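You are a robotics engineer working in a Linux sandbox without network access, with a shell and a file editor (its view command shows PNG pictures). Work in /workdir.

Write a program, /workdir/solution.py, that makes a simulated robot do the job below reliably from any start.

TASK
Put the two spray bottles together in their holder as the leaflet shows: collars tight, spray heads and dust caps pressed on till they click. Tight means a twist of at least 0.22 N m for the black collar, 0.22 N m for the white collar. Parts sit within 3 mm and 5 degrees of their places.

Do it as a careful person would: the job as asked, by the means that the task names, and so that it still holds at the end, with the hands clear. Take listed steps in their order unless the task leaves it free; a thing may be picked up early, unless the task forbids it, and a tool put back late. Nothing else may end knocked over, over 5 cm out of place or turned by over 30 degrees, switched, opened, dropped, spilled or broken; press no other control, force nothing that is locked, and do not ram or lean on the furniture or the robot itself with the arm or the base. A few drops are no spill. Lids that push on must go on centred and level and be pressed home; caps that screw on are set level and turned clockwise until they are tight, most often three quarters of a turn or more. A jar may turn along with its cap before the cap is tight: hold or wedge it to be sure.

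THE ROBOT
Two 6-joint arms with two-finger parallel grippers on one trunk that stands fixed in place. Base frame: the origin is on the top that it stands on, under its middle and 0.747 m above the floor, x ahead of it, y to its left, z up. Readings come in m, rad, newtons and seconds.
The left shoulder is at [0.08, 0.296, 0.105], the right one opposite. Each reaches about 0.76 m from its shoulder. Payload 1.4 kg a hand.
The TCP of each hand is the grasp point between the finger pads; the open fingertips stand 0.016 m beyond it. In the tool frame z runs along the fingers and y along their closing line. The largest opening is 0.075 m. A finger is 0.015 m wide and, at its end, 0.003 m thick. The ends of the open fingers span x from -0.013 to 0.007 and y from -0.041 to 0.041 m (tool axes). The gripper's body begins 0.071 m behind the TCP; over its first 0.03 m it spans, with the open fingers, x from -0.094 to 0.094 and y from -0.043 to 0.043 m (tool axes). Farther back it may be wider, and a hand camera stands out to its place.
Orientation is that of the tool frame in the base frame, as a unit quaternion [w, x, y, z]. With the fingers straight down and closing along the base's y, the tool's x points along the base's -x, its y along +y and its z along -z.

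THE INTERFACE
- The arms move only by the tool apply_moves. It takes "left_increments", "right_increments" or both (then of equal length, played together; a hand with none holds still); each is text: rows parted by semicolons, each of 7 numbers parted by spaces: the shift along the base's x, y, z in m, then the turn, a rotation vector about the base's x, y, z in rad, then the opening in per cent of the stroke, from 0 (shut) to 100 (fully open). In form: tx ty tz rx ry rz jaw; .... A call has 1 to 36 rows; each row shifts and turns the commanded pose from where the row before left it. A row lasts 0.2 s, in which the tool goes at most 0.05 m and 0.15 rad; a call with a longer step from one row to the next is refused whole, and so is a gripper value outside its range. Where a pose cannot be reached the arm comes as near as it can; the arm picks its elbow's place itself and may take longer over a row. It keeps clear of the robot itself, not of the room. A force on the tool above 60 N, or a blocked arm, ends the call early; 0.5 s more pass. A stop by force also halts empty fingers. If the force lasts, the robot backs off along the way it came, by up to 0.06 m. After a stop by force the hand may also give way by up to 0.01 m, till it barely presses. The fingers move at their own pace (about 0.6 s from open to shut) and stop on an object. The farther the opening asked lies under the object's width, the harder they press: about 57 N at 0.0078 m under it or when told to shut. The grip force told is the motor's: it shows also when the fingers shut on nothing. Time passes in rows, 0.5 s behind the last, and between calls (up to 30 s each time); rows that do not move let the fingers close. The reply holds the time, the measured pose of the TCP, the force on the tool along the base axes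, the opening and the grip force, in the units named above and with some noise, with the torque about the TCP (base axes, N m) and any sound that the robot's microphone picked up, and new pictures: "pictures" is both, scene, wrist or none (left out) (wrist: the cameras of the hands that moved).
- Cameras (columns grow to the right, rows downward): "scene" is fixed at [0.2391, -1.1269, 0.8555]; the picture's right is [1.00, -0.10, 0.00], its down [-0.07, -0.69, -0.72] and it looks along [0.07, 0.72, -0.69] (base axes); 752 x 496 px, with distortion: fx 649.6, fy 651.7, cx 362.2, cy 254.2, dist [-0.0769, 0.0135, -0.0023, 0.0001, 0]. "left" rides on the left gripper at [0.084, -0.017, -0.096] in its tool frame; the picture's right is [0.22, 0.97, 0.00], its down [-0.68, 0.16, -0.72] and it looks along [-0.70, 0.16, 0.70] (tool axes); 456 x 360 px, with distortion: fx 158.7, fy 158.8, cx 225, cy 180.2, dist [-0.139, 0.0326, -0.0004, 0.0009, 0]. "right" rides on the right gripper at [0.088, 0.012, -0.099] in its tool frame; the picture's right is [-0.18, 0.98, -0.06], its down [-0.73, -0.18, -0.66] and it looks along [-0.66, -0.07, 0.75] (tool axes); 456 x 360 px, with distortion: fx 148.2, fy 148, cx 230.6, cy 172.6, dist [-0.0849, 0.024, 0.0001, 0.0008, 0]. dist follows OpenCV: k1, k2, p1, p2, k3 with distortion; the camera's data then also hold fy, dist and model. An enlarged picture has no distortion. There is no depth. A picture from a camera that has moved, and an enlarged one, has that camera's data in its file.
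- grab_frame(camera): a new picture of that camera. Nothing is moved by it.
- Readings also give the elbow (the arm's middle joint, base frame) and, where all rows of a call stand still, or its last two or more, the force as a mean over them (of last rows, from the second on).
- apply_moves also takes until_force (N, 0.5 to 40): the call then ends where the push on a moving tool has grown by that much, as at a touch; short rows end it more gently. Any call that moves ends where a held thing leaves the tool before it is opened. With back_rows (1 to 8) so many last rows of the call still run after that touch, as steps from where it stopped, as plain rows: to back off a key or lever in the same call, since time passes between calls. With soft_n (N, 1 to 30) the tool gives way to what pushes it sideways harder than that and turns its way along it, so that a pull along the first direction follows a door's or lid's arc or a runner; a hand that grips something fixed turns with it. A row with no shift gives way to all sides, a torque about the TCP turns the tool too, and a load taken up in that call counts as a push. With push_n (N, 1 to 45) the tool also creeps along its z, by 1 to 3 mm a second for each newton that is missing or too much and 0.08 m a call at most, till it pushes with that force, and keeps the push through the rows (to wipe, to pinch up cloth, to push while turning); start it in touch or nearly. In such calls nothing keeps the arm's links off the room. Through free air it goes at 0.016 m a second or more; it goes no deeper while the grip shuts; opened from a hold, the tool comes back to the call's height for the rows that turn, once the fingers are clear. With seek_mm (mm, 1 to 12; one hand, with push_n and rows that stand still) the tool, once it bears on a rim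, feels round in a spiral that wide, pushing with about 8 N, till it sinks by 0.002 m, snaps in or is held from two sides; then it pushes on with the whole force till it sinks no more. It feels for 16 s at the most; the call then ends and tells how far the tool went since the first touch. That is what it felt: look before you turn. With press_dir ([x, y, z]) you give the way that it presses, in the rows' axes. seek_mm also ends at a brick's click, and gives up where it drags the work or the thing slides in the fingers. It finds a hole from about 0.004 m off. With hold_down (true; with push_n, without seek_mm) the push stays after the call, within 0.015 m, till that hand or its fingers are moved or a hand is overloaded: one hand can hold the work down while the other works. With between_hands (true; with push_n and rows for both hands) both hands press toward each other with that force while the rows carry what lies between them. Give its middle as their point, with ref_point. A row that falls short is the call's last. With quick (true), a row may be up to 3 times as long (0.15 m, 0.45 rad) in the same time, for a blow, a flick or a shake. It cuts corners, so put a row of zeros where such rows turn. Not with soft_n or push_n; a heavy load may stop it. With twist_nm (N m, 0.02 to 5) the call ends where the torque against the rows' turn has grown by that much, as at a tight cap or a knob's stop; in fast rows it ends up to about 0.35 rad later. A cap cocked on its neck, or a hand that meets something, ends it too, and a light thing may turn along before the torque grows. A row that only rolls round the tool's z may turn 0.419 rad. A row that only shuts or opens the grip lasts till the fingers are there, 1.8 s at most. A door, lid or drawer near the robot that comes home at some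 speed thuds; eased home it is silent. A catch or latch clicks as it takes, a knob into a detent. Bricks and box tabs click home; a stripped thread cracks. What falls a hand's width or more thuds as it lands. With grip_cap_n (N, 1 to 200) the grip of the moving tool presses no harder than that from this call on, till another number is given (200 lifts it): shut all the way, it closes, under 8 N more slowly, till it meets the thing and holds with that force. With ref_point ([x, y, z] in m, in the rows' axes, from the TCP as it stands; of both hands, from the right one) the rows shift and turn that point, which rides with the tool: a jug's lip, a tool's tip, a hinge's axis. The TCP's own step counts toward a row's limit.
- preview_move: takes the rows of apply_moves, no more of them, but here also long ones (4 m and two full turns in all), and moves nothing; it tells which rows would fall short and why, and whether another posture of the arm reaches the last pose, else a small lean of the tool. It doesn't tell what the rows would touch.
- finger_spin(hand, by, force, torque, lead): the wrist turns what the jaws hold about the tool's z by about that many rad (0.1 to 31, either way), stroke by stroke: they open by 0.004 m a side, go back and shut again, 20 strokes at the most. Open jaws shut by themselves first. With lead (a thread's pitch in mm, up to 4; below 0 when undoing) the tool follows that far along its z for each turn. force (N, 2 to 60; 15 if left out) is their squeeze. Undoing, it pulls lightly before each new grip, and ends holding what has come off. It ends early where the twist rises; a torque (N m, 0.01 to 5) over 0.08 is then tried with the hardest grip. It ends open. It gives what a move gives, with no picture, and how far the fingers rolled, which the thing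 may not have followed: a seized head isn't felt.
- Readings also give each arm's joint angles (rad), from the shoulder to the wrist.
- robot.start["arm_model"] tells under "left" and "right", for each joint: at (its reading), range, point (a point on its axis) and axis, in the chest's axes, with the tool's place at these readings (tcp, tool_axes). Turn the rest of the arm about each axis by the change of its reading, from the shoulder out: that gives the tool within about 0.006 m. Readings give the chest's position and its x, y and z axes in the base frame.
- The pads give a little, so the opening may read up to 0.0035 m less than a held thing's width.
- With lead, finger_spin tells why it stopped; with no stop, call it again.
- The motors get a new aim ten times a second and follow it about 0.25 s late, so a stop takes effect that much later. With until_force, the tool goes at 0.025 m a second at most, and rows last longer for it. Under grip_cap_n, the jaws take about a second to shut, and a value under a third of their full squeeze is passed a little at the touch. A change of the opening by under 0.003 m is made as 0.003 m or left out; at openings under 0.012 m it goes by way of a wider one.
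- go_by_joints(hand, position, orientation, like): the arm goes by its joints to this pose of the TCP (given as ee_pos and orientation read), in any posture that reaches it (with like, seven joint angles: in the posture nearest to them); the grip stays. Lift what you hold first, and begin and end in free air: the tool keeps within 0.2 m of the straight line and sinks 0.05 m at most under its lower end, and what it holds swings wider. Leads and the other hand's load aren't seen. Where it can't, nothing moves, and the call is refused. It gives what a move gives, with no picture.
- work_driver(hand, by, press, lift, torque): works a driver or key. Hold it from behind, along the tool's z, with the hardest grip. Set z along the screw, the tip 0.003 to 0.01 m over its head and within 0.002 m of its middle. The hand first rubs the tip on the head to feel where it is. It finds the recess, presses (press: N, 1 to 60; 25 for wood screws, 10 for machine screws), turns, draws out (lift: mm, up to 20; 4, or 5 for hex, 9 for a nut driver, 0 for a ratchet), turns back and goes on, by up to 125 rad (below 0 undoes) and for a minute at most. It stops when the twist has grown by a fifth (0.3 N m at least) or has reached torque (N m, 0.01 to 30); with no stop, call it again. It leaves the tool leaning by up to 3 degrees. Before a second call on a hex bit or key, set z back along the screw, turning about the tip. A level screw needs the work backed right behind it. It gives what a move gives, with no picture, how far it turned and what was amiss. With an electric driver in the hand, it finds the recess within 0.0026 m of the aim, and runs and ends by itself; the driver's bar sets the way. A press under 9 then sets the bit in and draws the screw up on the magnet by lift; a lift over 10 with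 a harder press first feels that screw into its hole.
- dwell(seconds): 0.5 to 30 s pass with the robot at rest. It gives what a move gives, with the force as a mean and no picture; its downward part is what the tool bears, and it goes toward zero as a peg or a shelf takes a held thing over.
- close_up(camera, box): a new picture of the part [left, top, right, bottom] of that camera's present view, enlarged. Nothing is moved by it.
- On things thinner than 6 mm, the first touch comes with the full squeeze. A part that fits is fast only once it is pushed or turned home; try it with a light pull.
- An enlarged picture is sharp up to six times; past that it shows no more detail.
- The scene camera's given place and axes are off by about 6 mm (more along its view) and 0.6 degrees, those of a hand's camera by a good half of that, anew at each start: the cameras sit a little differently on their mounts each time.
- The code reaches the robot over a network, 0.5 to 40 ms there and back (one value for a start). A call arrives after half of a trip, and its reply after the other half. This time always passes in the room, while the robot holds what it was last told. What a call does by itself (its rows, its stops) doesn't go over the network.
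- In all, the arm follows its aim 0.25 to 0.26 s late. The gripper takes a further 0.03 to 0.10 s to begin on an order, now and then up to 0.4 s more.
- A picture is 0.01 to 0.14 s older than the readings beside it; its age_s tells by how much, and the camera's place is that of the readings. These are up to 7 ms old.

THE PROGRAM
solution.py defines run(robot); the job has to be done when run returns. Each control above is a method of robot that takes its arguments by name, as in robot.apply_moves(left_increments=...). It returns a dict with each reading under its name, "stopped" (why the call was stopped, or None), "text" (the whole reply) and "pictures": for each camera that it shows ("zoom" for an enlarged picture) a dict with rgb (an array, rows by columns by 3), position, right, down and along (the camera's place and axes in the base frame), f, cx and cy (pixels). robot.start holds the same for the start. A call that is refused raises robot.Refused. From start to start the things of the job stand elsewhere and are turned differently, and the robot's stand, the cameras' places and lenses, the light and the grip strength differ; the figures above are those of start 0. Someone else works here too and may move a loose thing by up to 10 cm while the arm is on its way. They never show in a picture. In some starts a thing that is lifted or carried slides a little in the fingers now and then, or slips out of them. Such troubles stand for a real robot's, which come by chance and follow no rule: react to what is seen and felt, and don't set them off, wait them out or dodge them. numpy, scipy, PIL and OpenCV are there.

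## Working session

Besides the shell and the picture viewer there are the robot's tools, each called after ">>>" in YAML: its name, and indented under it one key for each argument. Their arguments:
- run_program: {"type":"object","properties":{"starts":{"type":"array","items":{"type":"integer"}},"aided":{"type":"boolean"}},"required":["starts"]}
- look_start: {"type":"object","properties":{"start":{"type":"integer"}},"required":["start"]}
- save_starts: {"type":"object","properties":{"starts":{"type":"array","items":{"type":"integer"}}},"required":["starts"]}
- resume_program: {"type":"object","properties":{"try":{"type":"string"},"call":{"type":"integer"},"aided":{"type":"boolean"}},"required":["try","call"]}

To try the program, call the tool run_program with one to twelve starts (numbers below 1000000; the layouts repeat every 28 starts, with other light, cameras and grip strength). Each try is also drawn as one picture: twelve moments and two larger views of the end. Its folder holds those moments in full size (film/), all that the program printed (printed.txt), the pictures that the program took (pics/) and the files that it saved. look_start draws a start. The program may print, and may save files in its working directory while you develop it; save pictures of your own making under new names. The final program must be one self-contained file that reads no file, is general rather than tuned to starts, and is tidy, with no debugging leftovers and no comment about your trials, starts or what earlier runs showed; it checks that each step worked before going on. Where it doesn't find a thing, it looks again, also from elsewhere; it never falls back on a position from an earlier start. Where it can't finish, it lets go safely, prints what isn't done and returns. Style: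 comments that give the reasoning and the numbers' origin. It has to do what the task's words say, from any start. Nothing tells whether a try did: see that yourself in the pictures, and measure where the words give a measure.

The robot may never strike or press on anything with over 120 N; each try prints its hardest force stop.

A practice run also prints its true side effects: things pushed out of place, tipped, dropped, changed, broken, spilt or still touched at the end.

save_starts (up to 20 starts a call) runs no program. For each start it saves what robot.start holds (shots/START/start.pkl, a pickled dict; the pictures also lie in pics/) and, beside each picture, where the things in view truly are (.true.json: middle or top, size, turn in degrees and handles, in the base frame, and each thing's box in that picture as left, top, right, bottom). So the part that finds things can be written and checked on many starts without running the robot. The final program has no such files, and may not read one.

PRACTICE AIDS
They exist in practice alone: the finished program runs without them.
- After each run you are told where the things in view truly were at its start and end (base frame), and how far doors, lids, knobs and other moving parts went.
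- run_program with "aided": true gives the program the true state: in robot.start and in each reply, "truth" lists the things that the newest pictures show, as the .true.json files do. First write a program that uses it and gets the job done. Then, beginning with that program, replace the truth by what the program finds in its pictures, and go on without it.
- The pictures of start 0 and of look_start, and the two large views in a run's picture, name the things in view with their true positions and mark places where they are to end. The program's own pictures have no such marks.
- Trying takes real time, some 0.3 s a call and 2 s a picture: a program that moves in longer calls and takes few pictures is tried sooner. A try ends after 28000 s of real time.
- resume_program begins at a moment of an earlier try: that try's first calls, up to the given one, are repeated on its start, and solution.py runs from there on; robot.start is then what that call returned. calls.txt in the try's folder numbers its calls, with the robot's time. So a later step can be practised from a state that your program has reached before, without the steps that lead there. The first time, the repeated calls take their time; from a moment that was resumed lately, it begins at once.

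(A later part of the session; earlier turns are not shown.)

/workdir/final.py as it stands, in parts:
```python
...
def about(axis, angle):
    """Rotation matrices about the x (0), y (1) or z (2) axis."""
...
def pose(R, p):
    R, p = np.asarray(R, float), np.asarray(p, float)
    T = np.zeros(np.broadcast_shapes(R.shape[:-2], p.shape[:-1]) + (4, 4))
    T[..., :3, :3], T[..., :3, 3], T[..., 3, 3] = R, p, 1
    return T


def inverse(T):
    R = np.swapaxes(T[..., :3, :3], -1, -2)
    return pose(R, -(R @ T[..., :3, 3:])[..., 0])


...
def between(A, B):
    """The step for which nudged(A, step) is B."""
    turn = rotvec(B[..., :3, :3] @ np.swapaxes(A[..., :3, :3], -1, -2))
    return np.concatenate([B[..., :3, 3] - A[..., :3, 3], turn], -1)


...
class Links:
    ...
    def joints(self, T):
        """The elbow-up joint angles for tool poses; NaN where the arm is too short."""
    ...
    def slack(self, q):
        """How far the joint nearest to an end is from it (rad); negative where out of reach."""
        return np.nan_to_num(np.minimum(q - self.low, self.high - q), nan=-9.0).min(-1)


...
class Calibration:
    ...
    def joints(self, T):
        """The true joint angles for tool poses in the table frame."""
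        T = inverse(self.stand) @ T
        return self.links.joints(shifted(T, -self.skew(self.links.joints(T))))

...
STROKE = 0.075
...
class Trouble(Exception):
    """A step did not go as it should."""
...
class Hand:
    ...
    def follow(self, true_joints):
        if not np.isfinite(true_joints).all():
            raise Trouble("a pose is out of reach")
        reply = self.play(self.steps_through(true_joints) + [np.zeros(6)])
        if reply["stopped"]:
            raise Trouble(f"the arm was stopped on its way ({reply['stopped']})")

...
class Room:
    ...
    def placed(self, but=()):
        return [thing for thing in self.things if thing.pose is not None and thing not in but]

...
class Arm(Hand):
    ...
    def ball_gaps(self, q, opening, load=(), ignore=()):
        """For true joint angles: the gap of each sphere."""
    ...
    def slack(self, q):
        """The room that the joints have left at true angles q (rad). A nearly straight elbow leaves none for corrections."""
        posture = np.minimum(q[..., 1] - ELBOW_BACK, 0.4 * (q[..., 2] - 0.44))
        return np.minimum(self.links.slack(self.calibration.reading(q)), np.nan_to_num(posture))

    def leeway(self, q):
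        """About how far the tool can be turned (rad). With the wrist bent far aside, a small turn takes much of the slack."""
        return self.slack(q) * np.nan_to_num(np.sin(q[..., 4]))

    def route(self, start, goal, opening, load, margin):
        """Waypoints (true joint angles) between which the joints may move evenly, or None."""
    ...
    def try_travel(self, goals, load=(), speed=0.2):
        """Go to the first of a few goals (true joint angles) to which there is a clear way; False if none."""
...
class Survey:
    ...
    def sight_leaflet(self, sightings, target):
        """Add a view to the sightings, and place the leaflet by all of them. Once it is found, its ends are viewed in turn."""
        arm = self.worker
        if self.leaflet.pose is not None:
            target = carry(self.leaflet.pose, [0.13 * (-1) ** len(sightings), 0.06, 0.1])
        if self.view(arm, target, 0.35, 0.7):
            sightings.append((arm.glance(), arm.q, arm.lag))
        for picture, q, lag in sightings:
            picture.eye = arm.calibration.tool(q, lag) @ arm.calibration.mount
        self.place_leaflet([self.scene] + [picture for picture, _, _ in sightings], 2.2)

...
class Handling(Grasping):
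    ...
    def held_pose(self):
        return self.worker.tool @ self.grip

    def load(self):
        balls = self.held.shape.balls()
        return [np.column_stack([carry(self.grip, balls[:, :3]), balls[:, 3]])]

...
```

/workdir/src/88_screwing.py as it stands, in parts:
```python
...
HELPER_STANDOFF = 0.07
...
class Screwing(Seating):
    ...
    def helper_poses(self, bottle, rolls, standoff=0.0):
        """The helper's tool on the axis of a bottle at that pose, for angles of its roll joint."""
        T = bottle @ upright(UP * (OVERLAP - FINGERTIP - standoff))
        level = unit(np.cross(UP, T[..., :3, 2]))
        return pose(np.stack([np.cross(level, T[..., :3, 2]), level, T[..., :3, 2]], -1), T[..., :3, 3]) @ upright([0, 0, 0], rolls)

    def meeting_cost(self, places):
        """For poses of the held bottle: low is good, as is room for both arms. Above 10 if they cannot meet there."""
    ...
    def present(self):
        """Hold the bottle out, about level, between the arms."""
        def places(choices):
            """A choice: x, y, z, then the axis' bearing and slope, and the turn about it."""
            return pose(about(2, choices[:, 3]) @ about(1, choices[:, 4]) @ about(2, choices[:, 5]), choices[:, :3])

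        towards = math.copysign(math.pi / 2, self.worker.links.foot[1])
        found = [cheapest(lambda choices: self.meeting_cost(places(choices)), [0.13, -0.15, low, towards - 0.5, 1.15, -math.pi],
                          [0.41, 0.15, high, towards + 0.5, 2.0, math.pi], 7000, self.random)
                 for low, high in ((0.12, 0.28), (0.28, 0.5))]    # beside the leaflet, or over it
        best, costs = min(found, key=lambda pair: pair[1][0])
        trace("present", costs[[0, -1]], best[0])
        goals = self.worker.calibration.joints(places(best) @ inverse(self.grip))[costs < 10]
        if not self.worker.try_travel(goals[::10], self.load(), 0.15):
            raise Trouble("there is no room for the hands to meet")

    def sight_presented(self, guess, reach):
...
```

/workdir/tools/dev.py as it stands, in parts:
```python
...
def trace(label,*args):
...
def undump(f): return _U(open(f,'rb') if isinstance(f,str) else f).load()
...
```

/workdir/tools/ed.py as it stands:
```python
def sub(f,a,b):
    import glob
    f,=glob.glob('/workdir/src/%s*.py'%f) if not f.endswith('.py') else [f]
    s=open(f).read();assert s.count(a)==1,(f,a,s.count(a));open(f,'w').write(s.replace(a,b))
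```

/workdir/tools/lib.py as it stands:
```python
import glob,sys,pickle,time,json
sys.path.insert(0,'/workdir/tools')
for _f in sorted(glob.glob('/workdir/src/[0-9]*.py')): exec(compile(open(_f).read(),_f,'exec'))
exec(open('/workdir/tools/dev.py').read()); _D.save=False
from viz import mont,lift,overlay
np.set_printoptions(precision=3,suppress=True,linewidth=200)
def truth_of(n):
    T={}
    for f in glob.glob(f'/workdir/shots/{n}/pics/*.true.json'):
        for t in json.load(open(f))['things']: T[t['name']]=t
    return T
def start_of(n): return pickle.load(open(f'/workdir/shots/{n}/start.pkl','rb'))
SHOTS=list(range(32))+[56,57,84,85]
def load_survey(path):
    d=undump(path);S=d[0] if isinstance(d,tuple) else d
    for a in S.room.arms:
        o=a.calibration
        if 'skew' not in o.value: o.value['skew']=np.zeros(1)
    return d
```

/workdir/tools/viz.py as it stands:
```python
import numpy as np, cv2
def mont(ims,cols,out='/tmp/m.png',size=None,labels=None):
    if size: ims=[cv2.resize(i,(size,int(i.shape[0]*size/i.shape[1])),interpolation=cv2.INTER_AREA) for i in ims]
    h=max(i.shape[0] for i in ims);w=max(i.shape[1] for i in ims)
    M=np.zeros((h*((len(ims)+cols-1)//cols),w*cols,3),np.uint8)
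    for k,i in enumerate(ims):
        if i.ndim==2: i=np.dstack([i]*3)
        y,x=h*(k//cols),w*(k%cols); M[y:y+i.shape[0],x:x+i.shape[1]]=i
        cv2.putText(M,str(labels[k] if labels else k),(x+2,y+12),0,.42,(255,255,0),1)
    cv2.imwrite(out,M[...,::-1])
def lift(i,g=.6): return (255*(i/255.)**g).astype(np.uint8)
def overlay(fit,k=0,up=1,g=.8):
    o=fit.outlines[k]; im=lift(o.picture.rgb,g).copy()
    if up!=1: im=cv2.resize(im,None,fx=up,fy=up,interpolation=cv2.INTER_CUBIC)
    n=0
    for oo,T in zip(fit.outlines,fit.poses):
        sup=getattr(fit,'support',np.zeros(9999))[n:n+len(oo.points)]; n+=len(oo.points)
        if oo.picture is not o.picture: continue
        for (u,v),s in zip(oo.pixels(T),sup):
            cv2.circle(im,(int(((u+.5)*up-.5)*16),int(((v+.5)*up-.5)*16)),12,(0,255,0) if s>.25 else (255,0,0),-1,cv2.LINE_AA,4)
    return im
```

```bash
cd /workdir && cat tools/dev.py | head -120; cat > /tmp/c.py <<'E'
exec(open('/workdir/tools/lib.py').read())
for p in ('runs/039_start229/ck_bottle1_583.pkl','runs/039_start248/ck_bottle0_450.pkl'):
    d=undump(p); job=d[0] if isinstance(d,tuple) else d
    w,h=job.worker,job.helper
    print(p,job.held and job.held.name,w.side,w.joints,h.joints)
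    seen=job.held_pose; job.held.pose=seen
    goal=h.calibration.joints(job.helper_poses(seen,0,HELPER_STANDOFF))
    print('goal',goal,'slack',h.slack(goal),'leeway',h.leeway(goal),'gap',h.ball_gaps(goal[None],STROKE).min(),h.ball_gaps(goal[None],STROKE).argmin(), 'cost',job.meeting_cost(seen[None]))
    print('start gap',h.ball_gaps(h.joints[None],STROKE).min())
    for m in (.025,.012):
        t=time.time(); r=h.route(h.joints,goal,STROKE,(),m); print(m,r and len(r),time.time()-t)
    print([(t.name,t.middle) for t in job.room.placed() if t.name in('leaflet','holder')])
E
python /tmp/c.py
```

```text
# ---- development harness (not in the final program)
import pickle, time, os
np.set_printoptions(precision=2,suppress=True,linewidth=220)
class _D: n=0; calls=0; truth={}; t0=time.time(); last=None; clock=0; save=True; log=[]
def _slim(self):
    d=dict(self.__dict__); d['fields']={}; d.pop('smooth',None); return d
def _fat(self,d):
    self.__dict__.update(d); self.smooth=cv2.GaussianBlur(self.rgb.astype(np.float32),(0,0),0.8)
Picture.__getstate__=_slim; Picture.__setstate__=_fat
def _fmt(a):
    return '%.3f'%a if isinstance(a,(float,np.floating)) else str(a)
def trace(label,*args):
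    out=[]
    for a in args:
        if isinstance(a,Fit):
            _D.n+=1; out.append('[f%d s%.2f sh%.2f]'%(_D.n,a.score,a.share))
            if not _D.save: continue
            ims={};n=0
            for o,T in zip(a.outlines,a.poses):
                im=ims.setdefault(id(o.picture),(255*(o.picture.rgb/255.)**.7).astype(np.uint8))
                sup=getattr(a,'support',np.zeros(99999))[n:n+len(o.points)]; n+=len(o.points)
                for (u,v),s in zip(o.pixels(T),sup): cv2.circle(im,(int(u*16),int(v*16)),10,(0,255,0) if s>.25 else (255,0,0),-1,cv2.LINE_AA,4)
            for k,im in enumerate(list(ims.values())[::-1][:2]): cv2.imwrite('f%03d%s_%s.jpg'%(_D.n,'ab'[k],label.replace(' ','_')),im[...,::-1],[1,92])
        else: out.append(_fmt(a))
    print('#%d'%_D.calls,label,*out)
def trace_spots(p,spots,bl):
    im=p.rgb.copy();im[open_view(p,bl)<.99,1]//=2;_D.n+=1
    for s,z in spots:
        u,v=p.project(carry(inverse(p.eye),s));cv2.circle(im,(int(u),int(v)),7,(255,0,0),1)
    if _D.save: cv2.imwrite('f%03d_spots.jpg'%_D.n,im[...,::-1])
class Spy:
    def __init__(self,robot):
        self._r=robot; self.start=robot.start; self.Refused=robot.Refused; self._t(robot.start)
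    def _t(self,r):
        for t in r.get('truth') or []:
            o=_D.truth.get(t['name'])
            if o and t['name'].split()[-1] in('leaflet','rack') and norm(np.subtract(o['centre'],t['centre']))>.0025: print('MOVED',t['name'],o['call'],_D.calls,np.subtract(t['centre'],o['centre'])[:2]*1e3)
            _D.truth[t['name']]=dict(t,call=_D.calls)
    def __getattr__(self,n):
        if n.startswith('_'): raise AttributeError(n)
        def f(**k):
            _D.calls+=1
            if _D.calls>_D.cap or time.time()-_D.t0>3900: raise TimeoutError('CAP')
            r=getattr(self._r,n)(**k); self._t(r); _D.last=r if 'right_torque' in r else _D.last
            if n not in('close_up','grab_frame'):
                odd=[l for l in r['text'].split('\n') if not l.startswith(('clock','left_','right_','chest','left joints','right joints','head pan'))]
                if odd and n!='preview_move': print('#%d'%_D.calls,'   >>',n,' | '.join(odd)[:400])
            return r
        return f
    def __reduce__(self): return (int,())
def truth(name):
    w=name.split();return next((t for k,t in _D.truth.items() if k.split()[-1]==w[-1] and (len(w)==1 or k.split()[0]==w[0])),None)
def tru(name):
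    t=truth(name)
    return t and 'TRUE %s z%s yaw %d tilt %d'%(t['centre'],t['foot_top_z'],t['yaw'],t['tilt'])
class _P(pickle.Pickler):
    def persistent_id(self,o):
        if isinstance(o,type) and globals().get(o.__name__) is o and o.__module__==Picture.__module__: return o.__name__
class _U(pickle.Unpickler):
    def persistent_load(self,n): return globals()[n]
def dump(o,name):
    with open(name,'wb') as f: _P(f).dump(o)
def undump(f): return _U(open(f,'rb') if isinstance(f,str) else f).load()
def checkpoint(job,label):
    dump(job,'ck_%s.pkl'%label); print('CHECKPOINT',label,_D.calls,'real %.0f'%(time.time()-_D.t0))
def trace_step(job,kit,kind):
    job.holder_pictures=[];job.tries[kit[kind]]-=1;checkpoint(job,'%s%d_%d'%(kind,job.kits.index(kit),_D.calls));job.tries[kit[kind]]+=1
def restore(robot):
    import base64,io,zlib
    job=undump(io.BytesIO(zlib.decompress(base64.b64decode(_CK)))); job.robot=job.worker.robot=job.helper.robot=robot; _D.calls=_CALL
    return job
def guarded(f):
    def run(robot):
        import traceback
        try: f(Spy(robot))
        except TimeoutError: print('CAPPED')
        except Exception: print('CRASH',traceback.format_exc())
        import resource;print('real %.0f cpu %.0f MB %d'%(time.time()-_D.t0,time.process_time(),resource.getrusage(0).ru_maxrss/1e3));print(' '*2600)
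    return run
_D.blobs=[];_D.cap=1800
def trace_blob(job,picture,spot,size,blockers):
    if _D.save: dump((picture,spot,size,blockers,job.scale,_D.truth),'blob%04d.pkl'%_D.calls)
Arm.table_warmths=[];Picture.table_warmth=np.inf
runs/039_start229/ck_bottle1_583.pkl blue bottle right [-0.189 -0.4    2.427  1.311  0.291  0.705] [-0.275 -0.241  1.241  0.929  1.669 -0.09 ]
goal [-0.642 -0.036  2.867 -1.639  2.54  -0.332] slack -0.10976910196892531 leeway -0.062109482856430774 gap 0.0433235990285909 52 cost [13.988]
start gap 0.0368775712898851
0.025 12 0.549506425857544
0.012 7 0.25495100021362305
[('holder', array([ 0.273, -0.354,  0.012])), ('leaflet', array([ 0.506, -0.138,  0.131]))]
runs/039_start248/ck_bottle0_450.pkl amber bottle right [-0.003  0.085  1.655  1.245  0.256  0.412] [ 0.011 -0.178  1.667  0.719  1.462 -0.046]
goal [-0.345  0.122  2.408 -1.619  2.74  -0.632] slack -0.0771743679994652 leeway -0.030139282097942248 gap 0.04698245274425445 18 cost [13.861]
start gap 0.016609228938174552
0.025 2 0.008638381958007812
0.012 2 0.008612871170043945
[('holder', array([ 0.131, -0.211,  0.013])), ('leaflet', array([ 0.459, -0.2  ,  0.124]))]
```

```bash
cd /workdir && sed -n 330,345p runs/039_start229/printed.txt | cut -c1-250; grep -nE -A3 "present " runs/039_start248/printed.txt | cut -c1-200 | head -40; cat > /tmp/c.py <<'E'
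exec(open('/workdir/tools/lib.py').read())
for p in ('runs/039_start229/ck_bottle1_583.pkl','runs/039_start248/ck_bottle0_450.pkl'):
    d=undump(p); job=d[0] if isinstance(d,tuple) else d
    w,h=job.worker,job.helper
    T=job.held_pose; z=T[:3,2]
    print(T[:3,3],'bearing',math.atan2(z[1],z[0]),'slope',math.acos(z[2]), 'aim-read',between(w.aim,w.read),'bias',w.bias)
    print('grip',job.grip)
E
python /tmp/c.py; cat src/60_hand.py
```

```text
#570 lower 2.211 [-0.39 -0.16 -0.3   0.75  1.25  1.58] [-0.4  0.2 -0.3]
#571 lower 0.711 [-0.7  -0.08 -0.8   0.74  1.24  1.52] [ 0.5  0.2 -0.4]
#572 lower -0.789 [-0.5  -0.22 -0.48  0.53  3.22  0.15] [ 0.4  0.9 -0.3]
#573 held white collar [f117 s0.46 sh0.81] [ 0.06  0.02 -0.07  0.16  1.93 -0.01] w 26.400
#573 LEFT white collar -0.307 [ 0.47  0.18 -0.23] [0. 0. 0.] False
#573 thread 13
#578 see blue bottle [f118 s0.15 sh0.49] [-3.54 -4.01  2.38 -1.04] [f119 s0.47 sh0.52] [-0.28  1.05 -1.38  0.89] [ 291.15 -379.99   10.51]
#578 caught True
#579 held white collar [f120 s0.48 sh0.82] [ 0.04  0.03 -0.11 -0.98  8.71  0.1 ] w 26.100
#579 present [1.3  1.34] [ 0.21 -0.05  0.2  -1.64  1.4   0.66]
#581 held blue bottle [f121 s0.52 sh0.89] [ 0.12 -0.09 -0.23 -3.31 -7.03  0.33] w 26.100
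white collar: there is no clear way for the left arm
#581 TROUBLE TRUE [0.212, -0.144, 0.205] z[0.185, 0.226] yaw 4 tilt 78
#583 held blue bottle [f122 s0.52 sh0.89] [ 0.08  0.   -0.14 -0.27 -1.05  0.03] w 26.100
CHECKPOINT bottle1_583 583 real 851
#585 held blue bottle [f123 s0.50 sh0.89] [ 0.05 -0.03  0.   -0.21  0.37  0.02] w 26.100
219:#446 present [1.35 1.39] [ 0.33 -0.03  0.29 -1.59  1.38  1.34]
220-#448 held amber bottle [f90 s0.55 sh0.89] [ 0.04 -0.06  0.07 -3.32  3.2   0.08] w 27.400
221-black collar: there is no clear way for the left arm
222-#448 TROUBLE TRUE [0.329, -0.129, 0.285] z[0.263, 0.307] yaw 10 tilt 76
--
249:#487 present [1.01 1.05] [ 0.28 -0.04  0.21 -1.52  1.45  0.22]
250-#489 held amber bottle [f101 s0.60 sh0.89] [-0.03 -0.1   0.18 -1.37  6.71  0.24] w 27.400
251-#491 presented [f102 s0.69 sh1.00] [ 1.22  0.32 -0.93 -9.05 -1.88 -4.74]
252-#493 presented [f103 s0.70 sh1.00] [-0.18 -0.34 -0.37 -0.2   0.49  2.53]
--
332:#633 present [1.02 1.04] [ 0.28 -0.05  0.22 -1.56  1.43  0.25]
333-#635 held amber bottle [f128 s0.59 sh0.87] [-0.03 -0.03  0.23 -2.41  8.4   0.41] w 27.400
334-black collar: there is no clear way for the left arm
335-#635 TROUBLE TRUE [0.289, -0.142, 0.21] z[0.19, 0.23] yaw -3 tilt 79
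--
364:#678 present [0.99 1.04] [ 0.26 -0.05  0.2  -1.59  1.44  0.17]
365-#680 held amber bottle [f139 s0.62 sh0.87] [-0.12 -0.04  0.37 -1.82 11.25  0.3 ] w 27.000
366-black collar: there is no clear way for the left arm
367-#680 TROUBLE TRUE [0.262, -0.148, 0.193] z[0.172, 0.215] yaw -8 tilt 79
--
395:#721 present [0.99 1.03] [ 0.28 -0.04  0.22 -1.57  1.44  0.1 ]
396-#723 held amber bottle [f150 s0.62 sh0.88] [-0.11 -0.13  0.39 -1.69 11.67  0.29] w 27.600
397-#725 presented [f151 s0.69 sh1.00] [  0.29  -0.28  -0.57 -47.24  -2.86  -8.64]
398-black collar: a pose is out of reach
--
426:#765 present [1.01 1.05] [ 0.28 -0.05  0.21 -1.56  1.44  0.32]
427-#767 held amber bottle [f162 s0.61 sh0.87] [-0.15 -0.09  0.37 -2.98  9.28  0.5 ] w 27.400
428-black collar: there is no clear way for the left arm
429-#767 TROUBLE TRUE [0.282, -0.148, 0.199] z[0.177, 0.22] yaw -10 tilt 79
--
598:#1066 present [1.01 1.05] [ 0.25 -0.05  0.21 -1.66  1.46  0.14]
599-#1068 held blue bottle [f204 s0.66 sh0.89] [-0.07 -0.06  0.16 -1.36  5.04  0.24] w 27.400
600-#1070 presented [f205 s0.77 sh1.00] [ 0.5   0.69 -0.1  -7.65  0.58  0.22]
601-#1072 presented [f206 s0.81 sh1.00] [ 0.12 -0.23 -0.06 -0.09  0.06  0.31]
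--
711:#1260 present [0.98 1.02] [ 0.29 -0.04  0.21 -1.53  1.44  0.1 ]
712-#1262 held blue bottle [f238 s0.61 sh0.88] [-0.08 -0.12  0.18 -2.84  5.51  0.53] w 27.400
713-#1264 presented [f239 s0.75 sh1.00] [ 0.76  0.85 -0.8  -7.56 -0.05  1.87]
714-#1266 presented [f240 s0.78 sh1.00] [-0.17  0.15 -0.26 -1.7  -0.15 -0.31]
[ 0.209 -0.056  0.19 ] bearing -1.6483693029834572 slope 1.361193381708089 aim-read [ 0.001 -0.001 -0.006 -0.035 -0.002  0.002] bias [ 0.    -0.     0.003 -0.002 -0.003  0.002]
grip [[-0.996  0.003 -0.094  0.01 ]
 [ 0.003  1.    -0.004  0.   ]
 [ 0.094 -0.004 -0.996  0.102]
 [ 0.     0.     0.     1.   ]]
[ 0.326 -0.032  0.269] bearing -1.5953318670331247 slope 1.3295925888525968 aim-read [-0.    -0.001 -0.013 -0.052  0.001 -0.008] bias [ 0.001  0.002  0.002  0.008 -0.002  0.001]
grip [[-1.    -0.    -0.026  0.003]
 [-0.     1.    -0.004 -0.   ]
 [ 0.026 -0.004 -1.     0.107]
 [ 0.     0.     0.     1.   ]]
# ---------------------------------------------------------------------------------------------
# The working hand: moves given in the table frame, and its camera.
# ---------------------------------------------------------------------------------------------

STROKE = 0.075
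ROW_SECONDS = 0.2
MOST_ROWS = 36
STIFFNESS = np.array([80, 80, 80, 10, 10, 10])     # N m per rad, from the force read when a joint is off its aim
MOST_GIVE = 0.36                                   # rad; with a joint much farther off its aim the arm counts as blocked
MOST_BIAS = np.array([0.003] * 3 + [0.02] * 3)     # friction explains no more; beyond it something is in the way


class Trouble(Exception):
    """A step did not go as it should."""


def close_up(robot, camera, whole, points):
    """An enlarged picture round points in the camera's frame, or None if they are out of view."""
    pixels = whole.project(points[points[:, 2] > 0.01])
    if not whole.holds(pixels).any():
        return None
    low, high = np.maximum(pixels.min(0), 0), np.minimum(pixels.max(0), whole.size - 1)
    half = whole.size / 2 * min(max(((high - low) / whole.size).max(), 1 / 6), 0.98)    # sharp up to six times
    middle = np.clip((low + high) / 2, half, whole.size - half)
    box = [int(round(v)) for v in (*(middle - half), *(middle + half))]
    return Picture(robot.close_up(camera=camera, box=box)["pictures"]["zoom"])


class Hand:
    def __init__(self, robot, side):
        self.robot, self.side = robot, side
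        model = robot.start["arm_model"][side]
        self.links = Links(model)
        self.q, self.lag = self.links.from_readings(model["at"]), 0.0
        self.aim = self.links.tool(self.q)    # the commanded pose, in the readings' terms
        self.whole = Picture(robot.start["pictures"][side])
        self.calibration = Calibration(self.links, inverse(self.aim) @ self.whole.told)
        self.bias, self.clicked = np.zeros(6), False
        self.note(robot.start)
        self.asked_opening = min(self.opening, STROKE)

    def note(self, reply):
        w, x, y, z = reply[self.side + "_orientation"]
        self.read = pose(Rotation.from_quat([x, y, z, w]).as_matrix(), reply[self.side + "_ee_pos"])
        self.angles = [float(angle) for angle in reply[self.side + "_joint angles"]]
        coarse, fine = self.links.from_readings(self.angles), self.links.joints(self.read)
        self.turn_to(fine if np.abs(fine - coarse).max() < 0.03 else coarse)
        self.opening = reply[self.side + "_width"]
        self.force = np.array(reply.get(self.side + "_mean force", reply[self.side + "_wrist_force"]))
        self.torque = np.array(reply[self.side + "_torque"]) @ self.read[:3, :3]    # in the tool's axes
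        self.clicked |= bool(re.search(r"heard.*(snap|click)", reply.get("text", "")))
        return reply

    def turn_to(self, q):
        play = max(self.calibration.value["play"][0], 1e-4)
        self.lag, self.q = float(np.clip(self.lag - (q[0] - self.q[0]) / play, -1, 1)), q

    @property
    def tool(self):
        return self.calibration.tool(self.q, self.lag)

    @property
    def joints(self):
        return self.q + self.calibration.error(self.q, self.lag)

    def rows(self, steps):
        jaw = 100 * self.asked_opening / STROKE
        return {self.side + "_increments": "; ".join(" ".join(f"{v:.6f}" for v in (*step, jaw)) for step in steps)}

    def play(self, steps, **options):
        """Run rows of steps, in as many calls as it takes; ends at the first call that is stopped."""
        for first in range(0, len(steps), MOST_ROWS):
            part = steps[first:first + MOST_ROWS]
            reply = self.note(self.robot.apply_moves(**self.rows(part), **options))
            for step in part:
                self.aim = nudged(self.aim, step)
            if reply["stopped"] or "out of reach" in reply["text"]:
                self.renew_aim()
                return {**reply, "stopped": reply["stopped"] or "a row fell short"}
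        return reply

    def renew_aim(self):
        """Rows only shift the robot's aim, and a stop leaves that unknown. So name it outright: where the tool is."""
        self.aim, quaternion = self.read, np.roll(Rotation.from_matrix(self.read[:3, :3]).as_quat(), 1)
        trace("renew")
        with suppress(self.robot.Refused):
            self.note(self.robot.go_by_joints(hand=self.side, position=self.aim[:3, 3].tolist(),
                                              orientation=quaternion.tolist(), like=self.angles))

    def steps_through(self, true_joints):
        aims = np.concatenate([[self.aim], self.links.tool(self.calibration.reading(true_joints))])
        steps = []
        for step in between(aims[:-1], aims[1:]):
            pieces = math.ceil(max(norm(step[:3]) / 0.048, norm(step[3:]) / 0.145, 1e-6))
            steps += [step / pieces] * pieces
        return steps

    def follow(self, true_joints):
        if not np.isfinite(true_joints).all():
            raise Trouble("a pose is out of reach")
        reply = self.play(self.steps_through(true_joints) + [np.zeros(6)])
        if reply["stopped"]:
            raise Trouble(f"the arm was stopped on its way ({reply['stopped']})")

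    def joints_for(self, T):
        q = self.calibration.joints(T)
        if not self.links.slack(self.calibration.reading(q)) > -0.01:
            raise Trouble("a pose is out of reach")
        return q

    def step_to(self, T):
        """The step from the present aim to the one that brings the tool to T."""
        return between(self.aim, self.links.tool(self.calibration.reading(self.joints_for(T))))

    def glide(self, step, speed=0.08, **options):
        count = math.ceil(max(norm(step[:3]) / (speed * ROW_SECONDS), norm(step[3:]) / 0.1, 1))
        return self.play([step / count] * count + [np.zeros(6)], **options)

    def line(self, T, speed=0.08, **options):
        return self.glide(self.step_to(T), speed, **options)

    def pursue(self, T, speed=0.05, upward=0.7):
        """Go to T and learn by how much friction and load keep the tool off its aim; returns that miss.

        upward: the share of the miss in height that is learnt; none, where something may be in the way.
        """
        reply = self.line(nudged(T, self.bias), speed)
        if reply["stopped"]:
            raise Trouble(f"the arm was stopped ({reply['stopped']})")
        miss = between(self.tool, T)
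        self.bias = np.clip(self.bias + miss * [0.7, 0.7, upward, 0.4, 0.4, 0.4], -MOST_BIAS, MOST_BIAS)
        return miss

    def settle(self, T, within=0.5 * MM, speed=0.05):
        self.bias = np.zeros(6)
        for _ in range(6):
            if norm(self.pursue(T, speed)[:3]) < within:
                break

    def descend(self, T, height):
        """Take the tool straight down from that height to T. Returns how far above T it was held up."""
        past = []
        self.settle(shifted(T, UP * height))
        while height > -0.006:
            height -= np.clip(height / 5, 0.0015, 0.01)
            miss = self.pursue(shifted(T, UP * height), upward=0)
            left = height - miss[2]
            past.append((height, left))
            trace("lower", height * 1e3, miss * 1e3, self.force)
            # The force reading is too coarse for parts this light; being held up shows in the way made.
            earlier = [was for asked, was in past if asked - height > 0.004]
            if left < 0.0006 or earlier and earlier[-1] - left < 0.001:
                break
        return left

    def relax(self):
        """Take the aim back to where the tool is, so that it does not spring when it lets go."""
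        self.glide(between(self.aim, self.read))

    def leverage(self, q, point):
        """For true joint angles: how a point fixed to the tool moves with each joint, a row per joint."""
        tools = self.links.tool(q[..., None, :] + np.vstack([np.zeros(6), 1e-5 * np.eye(6)]))
        places = carry(tools, point)
        return (places[..., 1:, :] - places[..., :1, :]) / 1e-5

    def bearing_down(self, T, force, point):
        """The joint angles to aim for, so that the tool at T pushes straight down through that point of its own.

        Aiming the tool itself lower would not do: the soft wrist would turn that into a sideways shove.
        """
        q = self.calibration.joints(T)
        return q - force * self.leverage(q, point)[..., 2] / STIFFNESS

    def press(self, point, most):
        """Push down from where the tool is, 3 N harder each time, until something clicks. False if the tool slides off."""
        T, rest, borne = self.tool, self.joints_for(self.tool), False
        give = self.bearing_down(T, 1, point) - rest
        with suppress(Trouble):    # a stop takes the push off by itself
            for force in np.arange(6, min(most, MOST_GIVE / np.abs(give).max()) + 1, 3):
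                self.follow((rest + force * give)[None])
                trace("press", force, between(T, self.tool) * 1e3, self.force)
                borne = norm(carry(self.tool, point) - carry(T, point)) < 0.018    # 10 mm are the arm's own give
                if self.clicked or not borne:
                    break
            self.follow(rest + np.outer([0.75, 0.5, 0.25, 0.1], force * give))
        self.follow(rest[None])
        return borne

    def grip(self, opening, **options):
        self.asked_opening = float(np.clip(opening, 0, STROKE))
        return self.play([np.zeros(6)] * 2, **options)
```

```bash
cd /workdir && cat > /tmp/c.py <<'E'
exec(open('/workdir/tools/lib.py').read())
def places(c): return pose(about(2, c[:, 3]) @ about(1, c[:, 4]) @ about(2, c[:, 5]), c[:, :3])
for p,c in (('229/ck_bottle1_583',[ 0.21,-0.05,0.2,-1.64,1.4,0.66]),('248/ck_bottle0_450',[0.33,-0.03,0.29,-1.59,1.38,1.34]),('248/ck_bottle0_637',[0.28,-0.05,0.22,-1.56,1.43,0.25]),('248/ck_bottle0_682',[0.26,-0.05,0.2,-1.59,1.44,0.17])):
    job=undump('runs/039_start'+p+'.pkl')
    w,h=job.worker,job.helper
    for name,T in (('plan',places(np.array([c]))[0]),('real',job.held_pose)):
        z=T[:3,2]
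        print(p,name,T[:3,3],'bearing %.3f slope %.3f'%(math.atan2(z[1],z[0]),math.acos(z[2])),'worker',w.calibration.joints(T@inverse(job.grip)))
        for roll,so in ((0,.07),(0,0),(-1.3,0),(1.3,0)):
            q=h.calibration.joints(job.helper_poses(T,roll,so)); print('     ',roll,so,q,'%.3f %.3f'%(h.slack(q),h.leeway(q)))
print(h.links.__dict__)
E
python /tmp/c.py; cat src/20_kinematics.py
```

```text
229/ck_bottle1_583 plan [ 0.21 -0.05  0.2 ] bearing -1.640 slope 1.400 worker [-0.152 -0.415  2.434  1.24   0.248  0.794]
      0 0.07 [-0.618 -0.201  2.845 -1.393  2.567 -0.286] 0.136 0.074
      0 0 [-0.855 -0.095  2.662 -1.236  2.339 -0.184] 0.292 0.210
      -1.3 0 [-0.764  0.174  2.581 -1.448  2.427 -1.516] 0.081 0.053
      1.3 0 [-1.006 -0.06   2.805 -1.386  2.191  1.16 ] 0.142 0.115
229/ck_bottle1_583 real [ 0.209 -0.056  0.19 ] bearing -1.648 slope 1.361 worker [-0.189 -0.4    2.427  1.311  0.291  0.705]
      0 0.07 [-0.642 -0.036  2.867 -1.639  2.54  -0.332] -0.110 -0.062
      0 0 [-0.871  0.011  2.679 -1.41   2.324 -0.217] 0.118 0.086
      -1.3 0 [-0.784  0.28   2.575 -1.602  2.407 -1.554] -0.073 -0.049
      1.3 0 [-1.023  0.079  2.808 -1.574  2.177  1.136] -0.046 -0.037
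248/ck_bottle0_450 plan [ 0.33 -0.03  0.29] bearing -1.590 slope 1.380 worker [-0.005  0.103  1.606  1.263  0.205  0.42 ]
      0 0.07 [-0.335  0.01   2.339 -1.332  2.772 -0.536] 0.209 0.076
      0 0 [-0.534  0.044  2.191 -1.037  2.593 -0.335] 0.490 0.255
      -1.3 0 [-0.493  0.251  2.099 -1.18   2.632 -1.666] 0.361 0.176
      1.3 0 [-0.623 -0.03   2.391 -1.118  2.51   1.02 ] 0.423 0.250
248/ck_bottle0_450 real [ 0.326 -0.032  0.269] bearing -1.595 slope 1.330 worker [-0.003  0.085  1.655  1.245  0.256  0.412]
      0 0.07 [-0.345  0.122  2.408 -1.619  2.74  -0.632] -0.077 -0.030
      0 0 [-0.542  0.116  2.27  -1.275  2.572 -0.408] 0.266 0.144
      -1.3 0 [-0.504  0.336  2.151 -1.404  2.606 -1.741] 0.137 0.070
      1.3 0 [-0.637  0.068  2.458 -1.358  2.487  0.961] 0.182 0.111
248/ck_bottle0_637 plan [ 0.28 -0.05  0.22] bearing -1.560 slope 1.430 worker [-0.084 -0.067  2.123  1.273  0.32   1.132]
      0 0.07 [-0.484 -0.081  2.623 -1.261  2.627 -0.266] 0.280 0.138
      0 0 [-0.691  0.018  2.45  -1.113  2.427 -0.176] 0.427 0.280
      -1.3 0 [-0.619  0.245  2.361 -1.271  2.496 -1.502] 0.270 0.162
      1.3 0 [-0.806  0.013  2.614 -1.248  2.314  1.157] 0.292 0.215
248/ck_bottle0_637 real [ 0.281 -0.048  0.201] bearing -1.544 slope 1.385 worker [-0.066 -0.05   2.137  1.215  0.363  1.161]
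      0 0.07 [-0.481  0.059  2.693 -1.548  2.602 -0.331] -0.007 -0.004
      0 0 [-0.687  0.11   2.516 -1.334  2.406 -0.221] 0.207 0.139
      -1.3 0 [-0.617  0.347  2.402 -1.48   2.473 -1.552] 0.061 0.038
      1.3 0 [-0.809  0.142  2.663 -1.482  2.288  1.124] 0.058 0.044
248/ck_bottle0_682 plan [ 0.26 -0.05  0.2 ] bearing -1.590 slope 1.440 worker [-0.104 -0.154  2.289  1.204  0.32   1.206]
      0 0.07 [-0.509 -0.064  2.699 -1.336  2.634 -0.252] 0.205 0.099
      0 0 [-0.726  0.028  2.529 -1.186  2.424 -0.164] 0.354 0.233
      -1.3 0 [-0.651  0.266  2.433 -1.348  2.497 -1.489] 0.193 0.116
      1.3 0 [-0.846  0.044  2.687 -1.338  2.305  1.169] 0.202 0.150
248/ck_bottle0_682 real [ 0.256 -0.053  0.184] bearing -1.570 slope 1.399 worker [-0.113 -0.124  2.287  1.228  0.366  1.149]
      0 0.07 [-0.537  0.061  2.762 -1.578  2.578 -0.291] -0.037 -0.020
      0 0 [-0.748  0.114  2.581 -1.374  2.375 -0.193] 0.166 0.115
      -1.3 0 [-0.671  0.357  2.467 -1.525  2.45  -1.523] 0.016 0.010
      1.3 0 [-0.878  0.171  2.719 -1.54   2.249  1.148] -0.000 -0.000
{'foot': array([0.06, 0.3 , 0.  ]), 'sign': array([-1,  1,  1,  1, -1, -1]), 'zero': array([0.   , 0.   , 0.   , 0.   , 3.142, 0.   ]), 'low': array([-3.019, -1.536,  0.035, -1.536,  0.035, -2.059]), 'high': array([2.583, 2.059, 3.054, 1.536, 3.107, 2.059])}
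# ---------------------------------------------------------------------------------------------
# The arm's links. The lengths are the distances between the joint axes of robot.start["arm_model"].
# ---------------------------------------------------------------------------------------------

SHOULDER = np.array([0.02, 0.0, 0.105])
UPPER_ARM = 0.264
FOREARM = np.array([0.245, 0.0, 0.06])
WRIST_DROP = 0.074
WRIST_TO_TCP = np.array([0.044, 0.0, 0.1663])
FINGERS_DOWN = np.diag([-1.0, 1.0, -1.0])
MASSES = [(1, 1.5, [0, 0, 0.13]), (2, 1.0, [0.12, 0, 0.055]), (3, 0.47, [0.005, 0, -0.06]),    # link, kg, centre
          (4, 0.4, [0, 0, -0.035]), (5, 0.6, [-0.033, 0, -0.08])]
REAL_JOINTS = [0, 1, 3, 4, 5, 6]    # the third of the seven readings is a joint that this arm lacks


class Links:
    """Kinematics of one arm. Angles count as on the right arm; three of the left arm's are mirrored."""

    def __init__(self, model):
        self.foot = np.array([model["point"][0][0], model["point"][0][1], 0.0])
        mirrored = model["axis"][0][2] < 0
        self.sign = np.array([-1, 1, 1, 1, -1, -1]) if mirrored else np.ones(6)
        self.zero = np.array([0, 0, 0, 0, math.pi if mirrored else 0, 0])
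        ends = self.from_readings(np.array(model["range"]).T)
        self.low, self.high = ends.min(0), ends.max(0)

    def from_readings(self, angles):
        return np.asarray(angles)[..., REAL_JOINTS] * self.sign + self.zero

    def frames(self, q):
        """Poses of the turret, upper arm, forearm, wrist link, roll motor and tool."""
        q = np.asarray(q, float)
        R1 = about(2, q[..., 0])
        R2 = R1 @ about(1, q[..., 1])
        R3 = R2 @ about(1, q[..., 2] - math.pi / 2)
        R4 = R3 @ about(1, q[..., 3] - math.pi / 2)
        R5 = R4 @ about(0, math.pi / 2 - q[..., 4])
        R6 = R5 @ about(2, -q[..., 5]) @ FINGERS_DOWN
        shoulder = self.foot + R1 @ SHOULDER
        elbow = shoulder + R2[..., 2] * UPPER_ARM
        knuckle = elbow + R3 @ FOREARM
        wrist = knuckle - R4[..., 2] * WRIST_DROP
        return [pose(R1, self.foot), pose(R2, shoulder), pose(R3, elbow), pose(R4, knuckle),
                pose(R5, wrist), pose(R6, wrist + R6 @ WRIST_TO_TCP)]

    def tool(self, q):
        return self.frames(q)[-1]

    def joints(self, T):
        """The elbow-up joint angles for tool poses; NaN where the arm is too short."""
        R = T[..., :3, :3]
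        wrist = T[..., :3, 3] - R @ WRIST_TO_TCP - self.foot
        q1 = np.arctan2(wrist[..., 1], wrist[..., 0])
        M = about(2, -q1) @ R @ FINGERS_DOWN
        pitch = np.arctan2(M[..., 0, 2], M[..., 2, 2])
        q5 = math.pi / 2 + np.arcsin(np.clip(M[..., 1, 2], -1, 1))
        q6 = np.arctan2(-M[..., 1, 0], M[..., 1, 1])
        out = norm(wrist[..., :2]) + WRIST_DROP * np.sin(pitch) - SHOULDER[0]
        up = wrist[..., 2] + WRIST_DROP * np.cos(pitch) - SHOULDER[2]
        span, fore = np.hypot(out, up), norm(FOREARM)
        with np.errstate(invalid="ignore"):
            bend = np.arccos((span ** 2 - UPPER_ARM ** 2 - fore ** 2) / (2 * UPPER_ARM * fore))
        q2 = np.arctan2(out, up) - np.arctan2(fore * np.sin(bend), UPPER_ARM + fore * np.cos(bend))
        q3 = bend + math.atan2(FOREARM[2], FOREARM[0])
        return np.stack([q1, q2, q3, pitch + math.pi - q2 - q3, q5, q6], -1)

    def gravity(self, q):
        """The torque of the links' weight about each joint (N m), from rough masses for such an arm."""
        F = self.frames(q)
        torque = np.zeros(np.shape(q))
        for joint in range(1, 5):
            axis = -F[4][..., :3, 0] if joint == 4 else F[joint][..., :3, 1]
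            for link, mass, centre in MASSES[joint - 1:]:
                lever = carry(F[link], centre) - F[joint][..., :3, 3]
                torque[..., joint] += 9.81 * mass * (lever[..., 0] * axis[..., 1] - lever[..., 1] * axis[..., 0])
        return torque

    def slack(self, q):
        """How far the joint nearest to an end is from it (rad); negative where out of reach."""
        return np.nan_to_num(np.minimum(q - self.low, self.high - q), nan=-9.0).min(-1)
```

```bash
cd /workdir && cat > /tmp/e.py <<'E'
exec(open('/workdir/tools/ed.py').read())
sub('88','''        towards = math.copysign(math.pi / 2, self.worker.links.foot[1])
''','''        arm = self.worker
        towards = math.copysign(math.pi / 2, arm.links.foot[1])
''')
sub('88','''        goals = self.worker.calibration.joints(places(best) @ inverse(self.grip))[costs < 10]
        if not self.worker.try_travel(goals[::10], self.load(), 0.15):
            raise Trouble("there is no room for the hands to meet")
''','''        goals = arm.calibration.joints(places(best) @ inverse(self.grip))[costs < 10]
        if not arm.try_travel(goals[::10], self.load(), 0.15):
            raise Trouble("there is no room for the hands to meet")
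        # The bottle's weight bends the soft wrist farther than the helper can follow, so aim as far the other way.
        arm.follow((arm.joints + 2 * (arm.links.joints(arm.aim) - arm.q))[None])
        trace("held out", self.held_pose[:3, 3], math.acos(self.held_pose[2, 2]), self.meeting_cost(self.held_pose[None]))
''')
E
python /tmp/e.py; cat src/75_finding.py | sed -n 1,200p
```

```text
# ---------------------------------------------------------------------------------------------
# Finding things in a picture.
# ---------------------------------------------------------------------------------------------

CELL = 0.0025    # m to a cell of a top view; a hand camera resolves about this from 0.4 m
GREY = 0.34      # the table's colour channels differ by less than this in their logarithms, whatever the cast


def like_table(picture, colours):
    """Which log colours may be the table's. Pale floor boards are nearly as grey, but warmer by 0.25."""
    return (np.ptp(colours, axis=-1) < GREY) & (colours @ [1, 0, -1] < picture.table_warmth + 0.14)


def around(centre, reach):
    return centre + box_corners(*[(-reach, reach)] * 3)


def surround(shape, place, border):
    """Points round a shape at that place, for framing a close-up."""
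    return carry(place, shape.corners + border * unit(shape.corners - shape.middle))


def open_view(picture, blockers=()):
    """Per pixel, 1 where neither the robot nor one of the blockers hides the table's plane."""
    pixels = np.dstack(np.meshgrid(*[np.arange(1, n, 3) for n in picture.size])).astype(float)
    rays = picture.rays(pixels).reshape(-1, 3)
    points = rays * (picture.eye[2, 3] / np.maximum(-rays @ picture.eye[2, :3], 0.1))[:, None]
    seen = picture.sees(points, blockers).reshape(pixels.shape[:2]).astype(np.float32)
    return cv2.resize(seen, tuple(int(n) for n in picture.size))


def looked_up(picture, image, points):
    """The image's values at points in the table frame. Its last channel tells which of them count."""
    local = carry(inverse(picture.eye), points.reshape(-1, 3))
    pixels = picture.project(local)
    values = sample(image, pixels)
    counts = picture.holds(pixels) & (local[:, 2] > 0.4 * norm(local)) & (values[:, -1] > 0.99)
    return values[:, :-1].reshape(points.shape[:-1] + (-1,)), counts.reshape(points.shape[:-1])


def top_view(picture, height, blockers, centre, reach):
    """The picture laid on the level plane at that height: its points, their log colours, and which are seen."""
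    span = np.arange(-reach, reach, CELL)
    points = np.dstack([*np.meshgrid(centre[0] + span, centre[1] + span), np.full((len(span),) * 2, height)])
    return (points, *looked_up(picture, np.dstack([np.log(picture.smooth + 8), open_view(picture, blockers)]), points))


def peaks(response, apart, least):
    """Cells at which the response is the highest within so many metres, the highest first."""
    cells = np.argwhere((response == ndimage.maximum_filter(response, 2 * round(apart / CELL) + 1)) & (response > least))
    return [tuple(cell) for cell in sorted(cells, key=lambda cell: -response[tuple(cell)])]


def wooden_spots(picture, height, blockers, centre, reach):
    """Places that are orange while the table round them is not."""
    points, colours, seen = top_view(picture, height, blockers, centre, reach)
    orange = np.minimum(colours[..., 0] - colours[..., 2], 3 * (colours[..., 1] - colours[..., 2]))
    orange = np.where(seen, np.minimum(orange, 0.7), 0.1).astype(np.float32)
    around = [np.roll(orange, np.round(0.115 / CELL * heading(k * math.pi / 6)[:2]).astype(int), (0, 1)) for k in range(12)]
    response = cv2.GaussianBlur(orange - np.percentile(around, 70, axis=0), (0, 0), 0.025 / CELL)
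    return [points[cell] for cell in peaks(response, 0.04, 0.1)[:4]]


def blobs(picture, blockers, centre, reach):
    """Places that stand out from the grey table round them, with their sizes (m)."""
    points, colours, seen = top_view(picture, 0.01, blockers, centre, reach)
    seen &= norm(points - picture.eye[:3, 3]) < 2 * picture.eye[2, 3]    # flatter than 30 degrees shows too little
    if seen.sum() < 500:
        return []
    near = cv2.blur(np.dstack([colours * seen[..., None], seen]).astype(np.float32), (41, 41))
    filled = np.where(seen[..., None], colours, near[..., :3] / np.maximum(near[..., 3:], 1e-3))
    table = cv2.medianBlur(np.clip((filled - 2) * 70, 0, 255).astype(np.uint8), 45).astype(np.float32) / 70 + 2
    grey = like_table(picture, table)
    # Shadows darken the table a little, so being lighter than it counts for more than being darker.
    unlike = np.maximum(1.5 * (filled - table), table - filled).max(2)
    unlike = cv2.GaussianBlur(unlike / (1 + unlike) * seen * grey, (0, 0), 1.2)
    found = []
    for cell in peaks(unlike, 0.012, 0.12):
        window = tuple(slice(max(n - 50, 0), n + 51) for n in cell)
        patches = ndimage.label(unlike[window] > 0.65 * unlike[cell])[0]
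        patch = patches == patches[tuple(np.minimum(cell, 50))]
        spots = points[window][patch]
        size = np.ptp(spots, axis=0).max()
        border = ndimage.binary_dilation(patch, iterations=5)
        if unlike[window][patch].max() <= unlike[cell] and 0.007 < size < 0.2 and grey[window][border].mean() > 0.7:
            found.append((spots.mean(0), size))
    return found


def resting_poses(shape, spot, face, lean=0.0):
    """Poses in which a turned part rests on that face, with its middle over the spot."""
    # A collar is top-heavy: on its side it may tip on until the edge of its step meets the table.
    tilt = {"up": 0, "down": math.pi, "side": math.pi / 2 - shape.lean - lean, "step": 121 * DEG}[face]
    turns = about(2, np.arange(1 if face in ("up", "down") else 16) * math.pi / 8) @ about(1, tilt)
    r, z = shape.profile.T
    height = (r * abs(turns[0, 2, 0]) - (z - shape.middle[2]) * turns[0, 2, 2]).max()
    return pose(turns, [spot[0], spot[1], height]) @ upright(-shape.middle)


def tone(picture, shape, place, blockers, on_table=True):
    """The log ratio of a thing's colour to that of its ground; None if that should be the grey table but is not."""
    T = inverse(picture.eye) @ place
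    pixels = picture.project(surround(shape, T, 0.012))
    grid = np.dstack(np.meshgrid(*np.linspace(pixels.min(0), pixels.max(0), 70).T)).reshape(-1, 2)
    rays, away = picture.rays(grid), norm(carry(T, shape.corners))
    within = [hidden(rays * 2 * away.max(), np.zeros(3), [moved_hull(h, T, grow * MM) for h in shape.hulls]) for grow in (-1, 3, 9)]
    seen, colours = picture.sees(rays * away.min(), blockers), np.log(sample(picture.smooth, grid) + 4)
    inner, outer = colours[within[0] & seen], colours[within[2] & ~within[1] & seen]
    ground = outer[like_table(picture, outer)] if on_table else outer
    if min(len(inner), len(ground)) < 10 or len(ground) < 0.4 * len(outer):
        return None
    return np.percentile(inner, 25, axis=0) - np.median(ground, 0)    # its darker side, as glare makes even black look light


def kit_number(kind, ratio):
    """0 for the tone of the amber bottle or its dark parts, 1 for the blue bottle or its light ones, else None."""
    if ratio is None:
        return None
    light, warm = ratio.mean(), ratio[0] - ratio[2]
    if kind == "bottle":
        return None if light > 0 or abs(warm) < 0.22 else int(warm < 0)
    # Black is under a quarter as bright as the table and the grey cap under half. White in shade is half as bright.
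    dark_below, light_above = (-0.5, -0.15) if kind == "cap" else (-1.05, -0.9)
    return None if abs(warm) > 0.35 or dark_below < light < light_above else int(light > dark_below)


def blue_end(pictures):
    """Which end of the holder (-1 or 1 along its x) has the blue label; 0 if the pictures do not show it.

    pictures: pairs of a picture and the pose in it of the holder at its usual size.
    """
    blueness = {}
    for end in (-1, 1):
        for side in (-1, 1):
            patch = np.array([[x * end, 30.8 * side, z] for x in range(4, 62, 2) for z in (13, 16, 19)]) * MM
            views = []
            for picture, T in pictures:
                points = carry(T, patch)
                if -unit(points[0]) @ T[:3, 1] * side > 0.15:
                    colours = np.log(sample(picture.smooth, picture.project(points)) + 4)
                    views.append(np.where(picture.sees(points), colours[:, 2] - colours[:, 0], -1))
            # The second best view counts, so that something blue before the holder does not mislead.
            blueness[end, side] = np.sort(np.sort(views, 0)[-2])[-4] if len(views) > 1 else -1
    best = max(blueness, key=blueness.get)
    return best[0] if blueness[best] > 0.1 else 0


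def fit_leaflet(pictures, guesses):
    """The leaflet's x, y, turn and scale by its rim; the print alone makes it seem smaller. Each camera may be a little askew."""
    def place(x):
        across, along, yaw, scale = guesses[-1] + x[:4]
        T = pose(about(2, yaw) * scale, [across, along, 0])
        return [pose(rot(turn), [0, 0, 0]) @ inverse(picture.eye) @ T for picture, turn in zip(pictures, x[4:].reshape(-1, 3))]

    views, turns = [(picture, Leaflet(1), []) for picture in pictures], np.zeros(3 * len(pictures))
    fit = best_fit(Fit(views, place, [0.04, 0.04, 0.15, 0.06, *turns + 0.01], [*guess - guesses[-1] + [0, 0, 0, more], *turns],
                       (14, 10, 7, 4, 2.5)) for guess in guesses for more in (0.02, 0.07))
    return guesses[-1] + fit.x[:4]


def find_leaflet(pictures, random):
    """The leaflet's pose, its scale, and the evidence for them. It is bright and full of print."""
    maps = []
    for picture in pictures:
        white = picture.smooth.min(2)
        paper = cv2.morphologyEx(white, cv2.MORPH_CLOSE, np.ones((17, 17), np.uint8))
        ink = cv2.blur(np.minimum((paper - white) / (0.25 * paper + 15), 1) * (paper > 0.4 * np.percentile(paper, 97)), (15, 15))
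        maps.append(np.dstack([np.log(paper + 10), np.minimum(ink / 0.3, 1), open_view(picture)]))
    # Points on the printed face as (along, up), each from 0 to 1, and points on its rim.
    face = np.array([(u, v) for u in np.linspace(0.07, 0.93, 7) for v in np.linspace(0.12, 0.92, 5)])
    shares = np.linspace(0.08, 0.92, 6)
    rim = np.array([(u, v) for u in shares for v in (0, 1)] + [(u, v) for v in shares for u in (0, 1)])
    inward = ((rim == 0) * 1.0 - (rim == 1)) * [1, 1.4]

    def rate(tries, astride):
        u, v = np.vstack([face, rim + astride * inward, rim - astride * inward]).T
        spots = np.column_stack([(u - 0.5) * Leaflet.WIDTH, v * Leaflet.LEAN, v * Leaflet.HEIGHT])
        points = carry(upright(tries[:, :3] * [1, 1, 0], tries[:, 2]), spots * tries[:, 3, None, None])
        normal = unit(np.cross(points[:, len(face) - 1] - points[:, 0], points[:, 1] - points[:, 0]))
        total = np.zeros(len(tries))
        for picture, image in zip(pictures, maps):
            values, seen = looked_up(picture, image, points)
            inner, outer = np.split(values[:, len(face):], 2, 1)
            step = (np.tanh((inner[..., 0] - outer[..., 0]) / 0.3) + inner[..., 1] - outer[..., 1]) * seen[:, -len(rim):]
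            printed = (2 * values[:, :len(face), 1] - 1) * seen[:, :len(face)]
            facing = (normal * unit(picture.eye[:3, 3] - points.mean(1))).sum(1)
            total += np.clip(4 * facing - 1, 0, 1) * (printed.mean(1) + step.mean(1))
        return total

    tries, leaders = random.uniform([-0.2, -0.8, -math.pi, 0.92], [0.9, 0.8, math.pi, 1.08], (8000, 4)), []
    for astride in np.geomspace(0.12, 0.015, 9):
        rates = rate(tries, astride)
        best = tries[np.argsort(-rates)[:40]]
        tries = np.repeat(best, 20, 0) + random.normal(size=(800, 4)) * astride * [0.25, 0.25, 1.2, 0.4]
        tries[:, 3] = np.clip(tries[:, 3], 0.9, 1.1)
        leaders.append(np.median(best[:15], axis=0))
    x, y, yaw, scale = fit_leaflet(pictures, leaders[2::3])
    return upright([x, y, 0], yaw), scale, rate(np.array([[x, y, yaw, scale], leaders[-1]]), 0.06).max()
```

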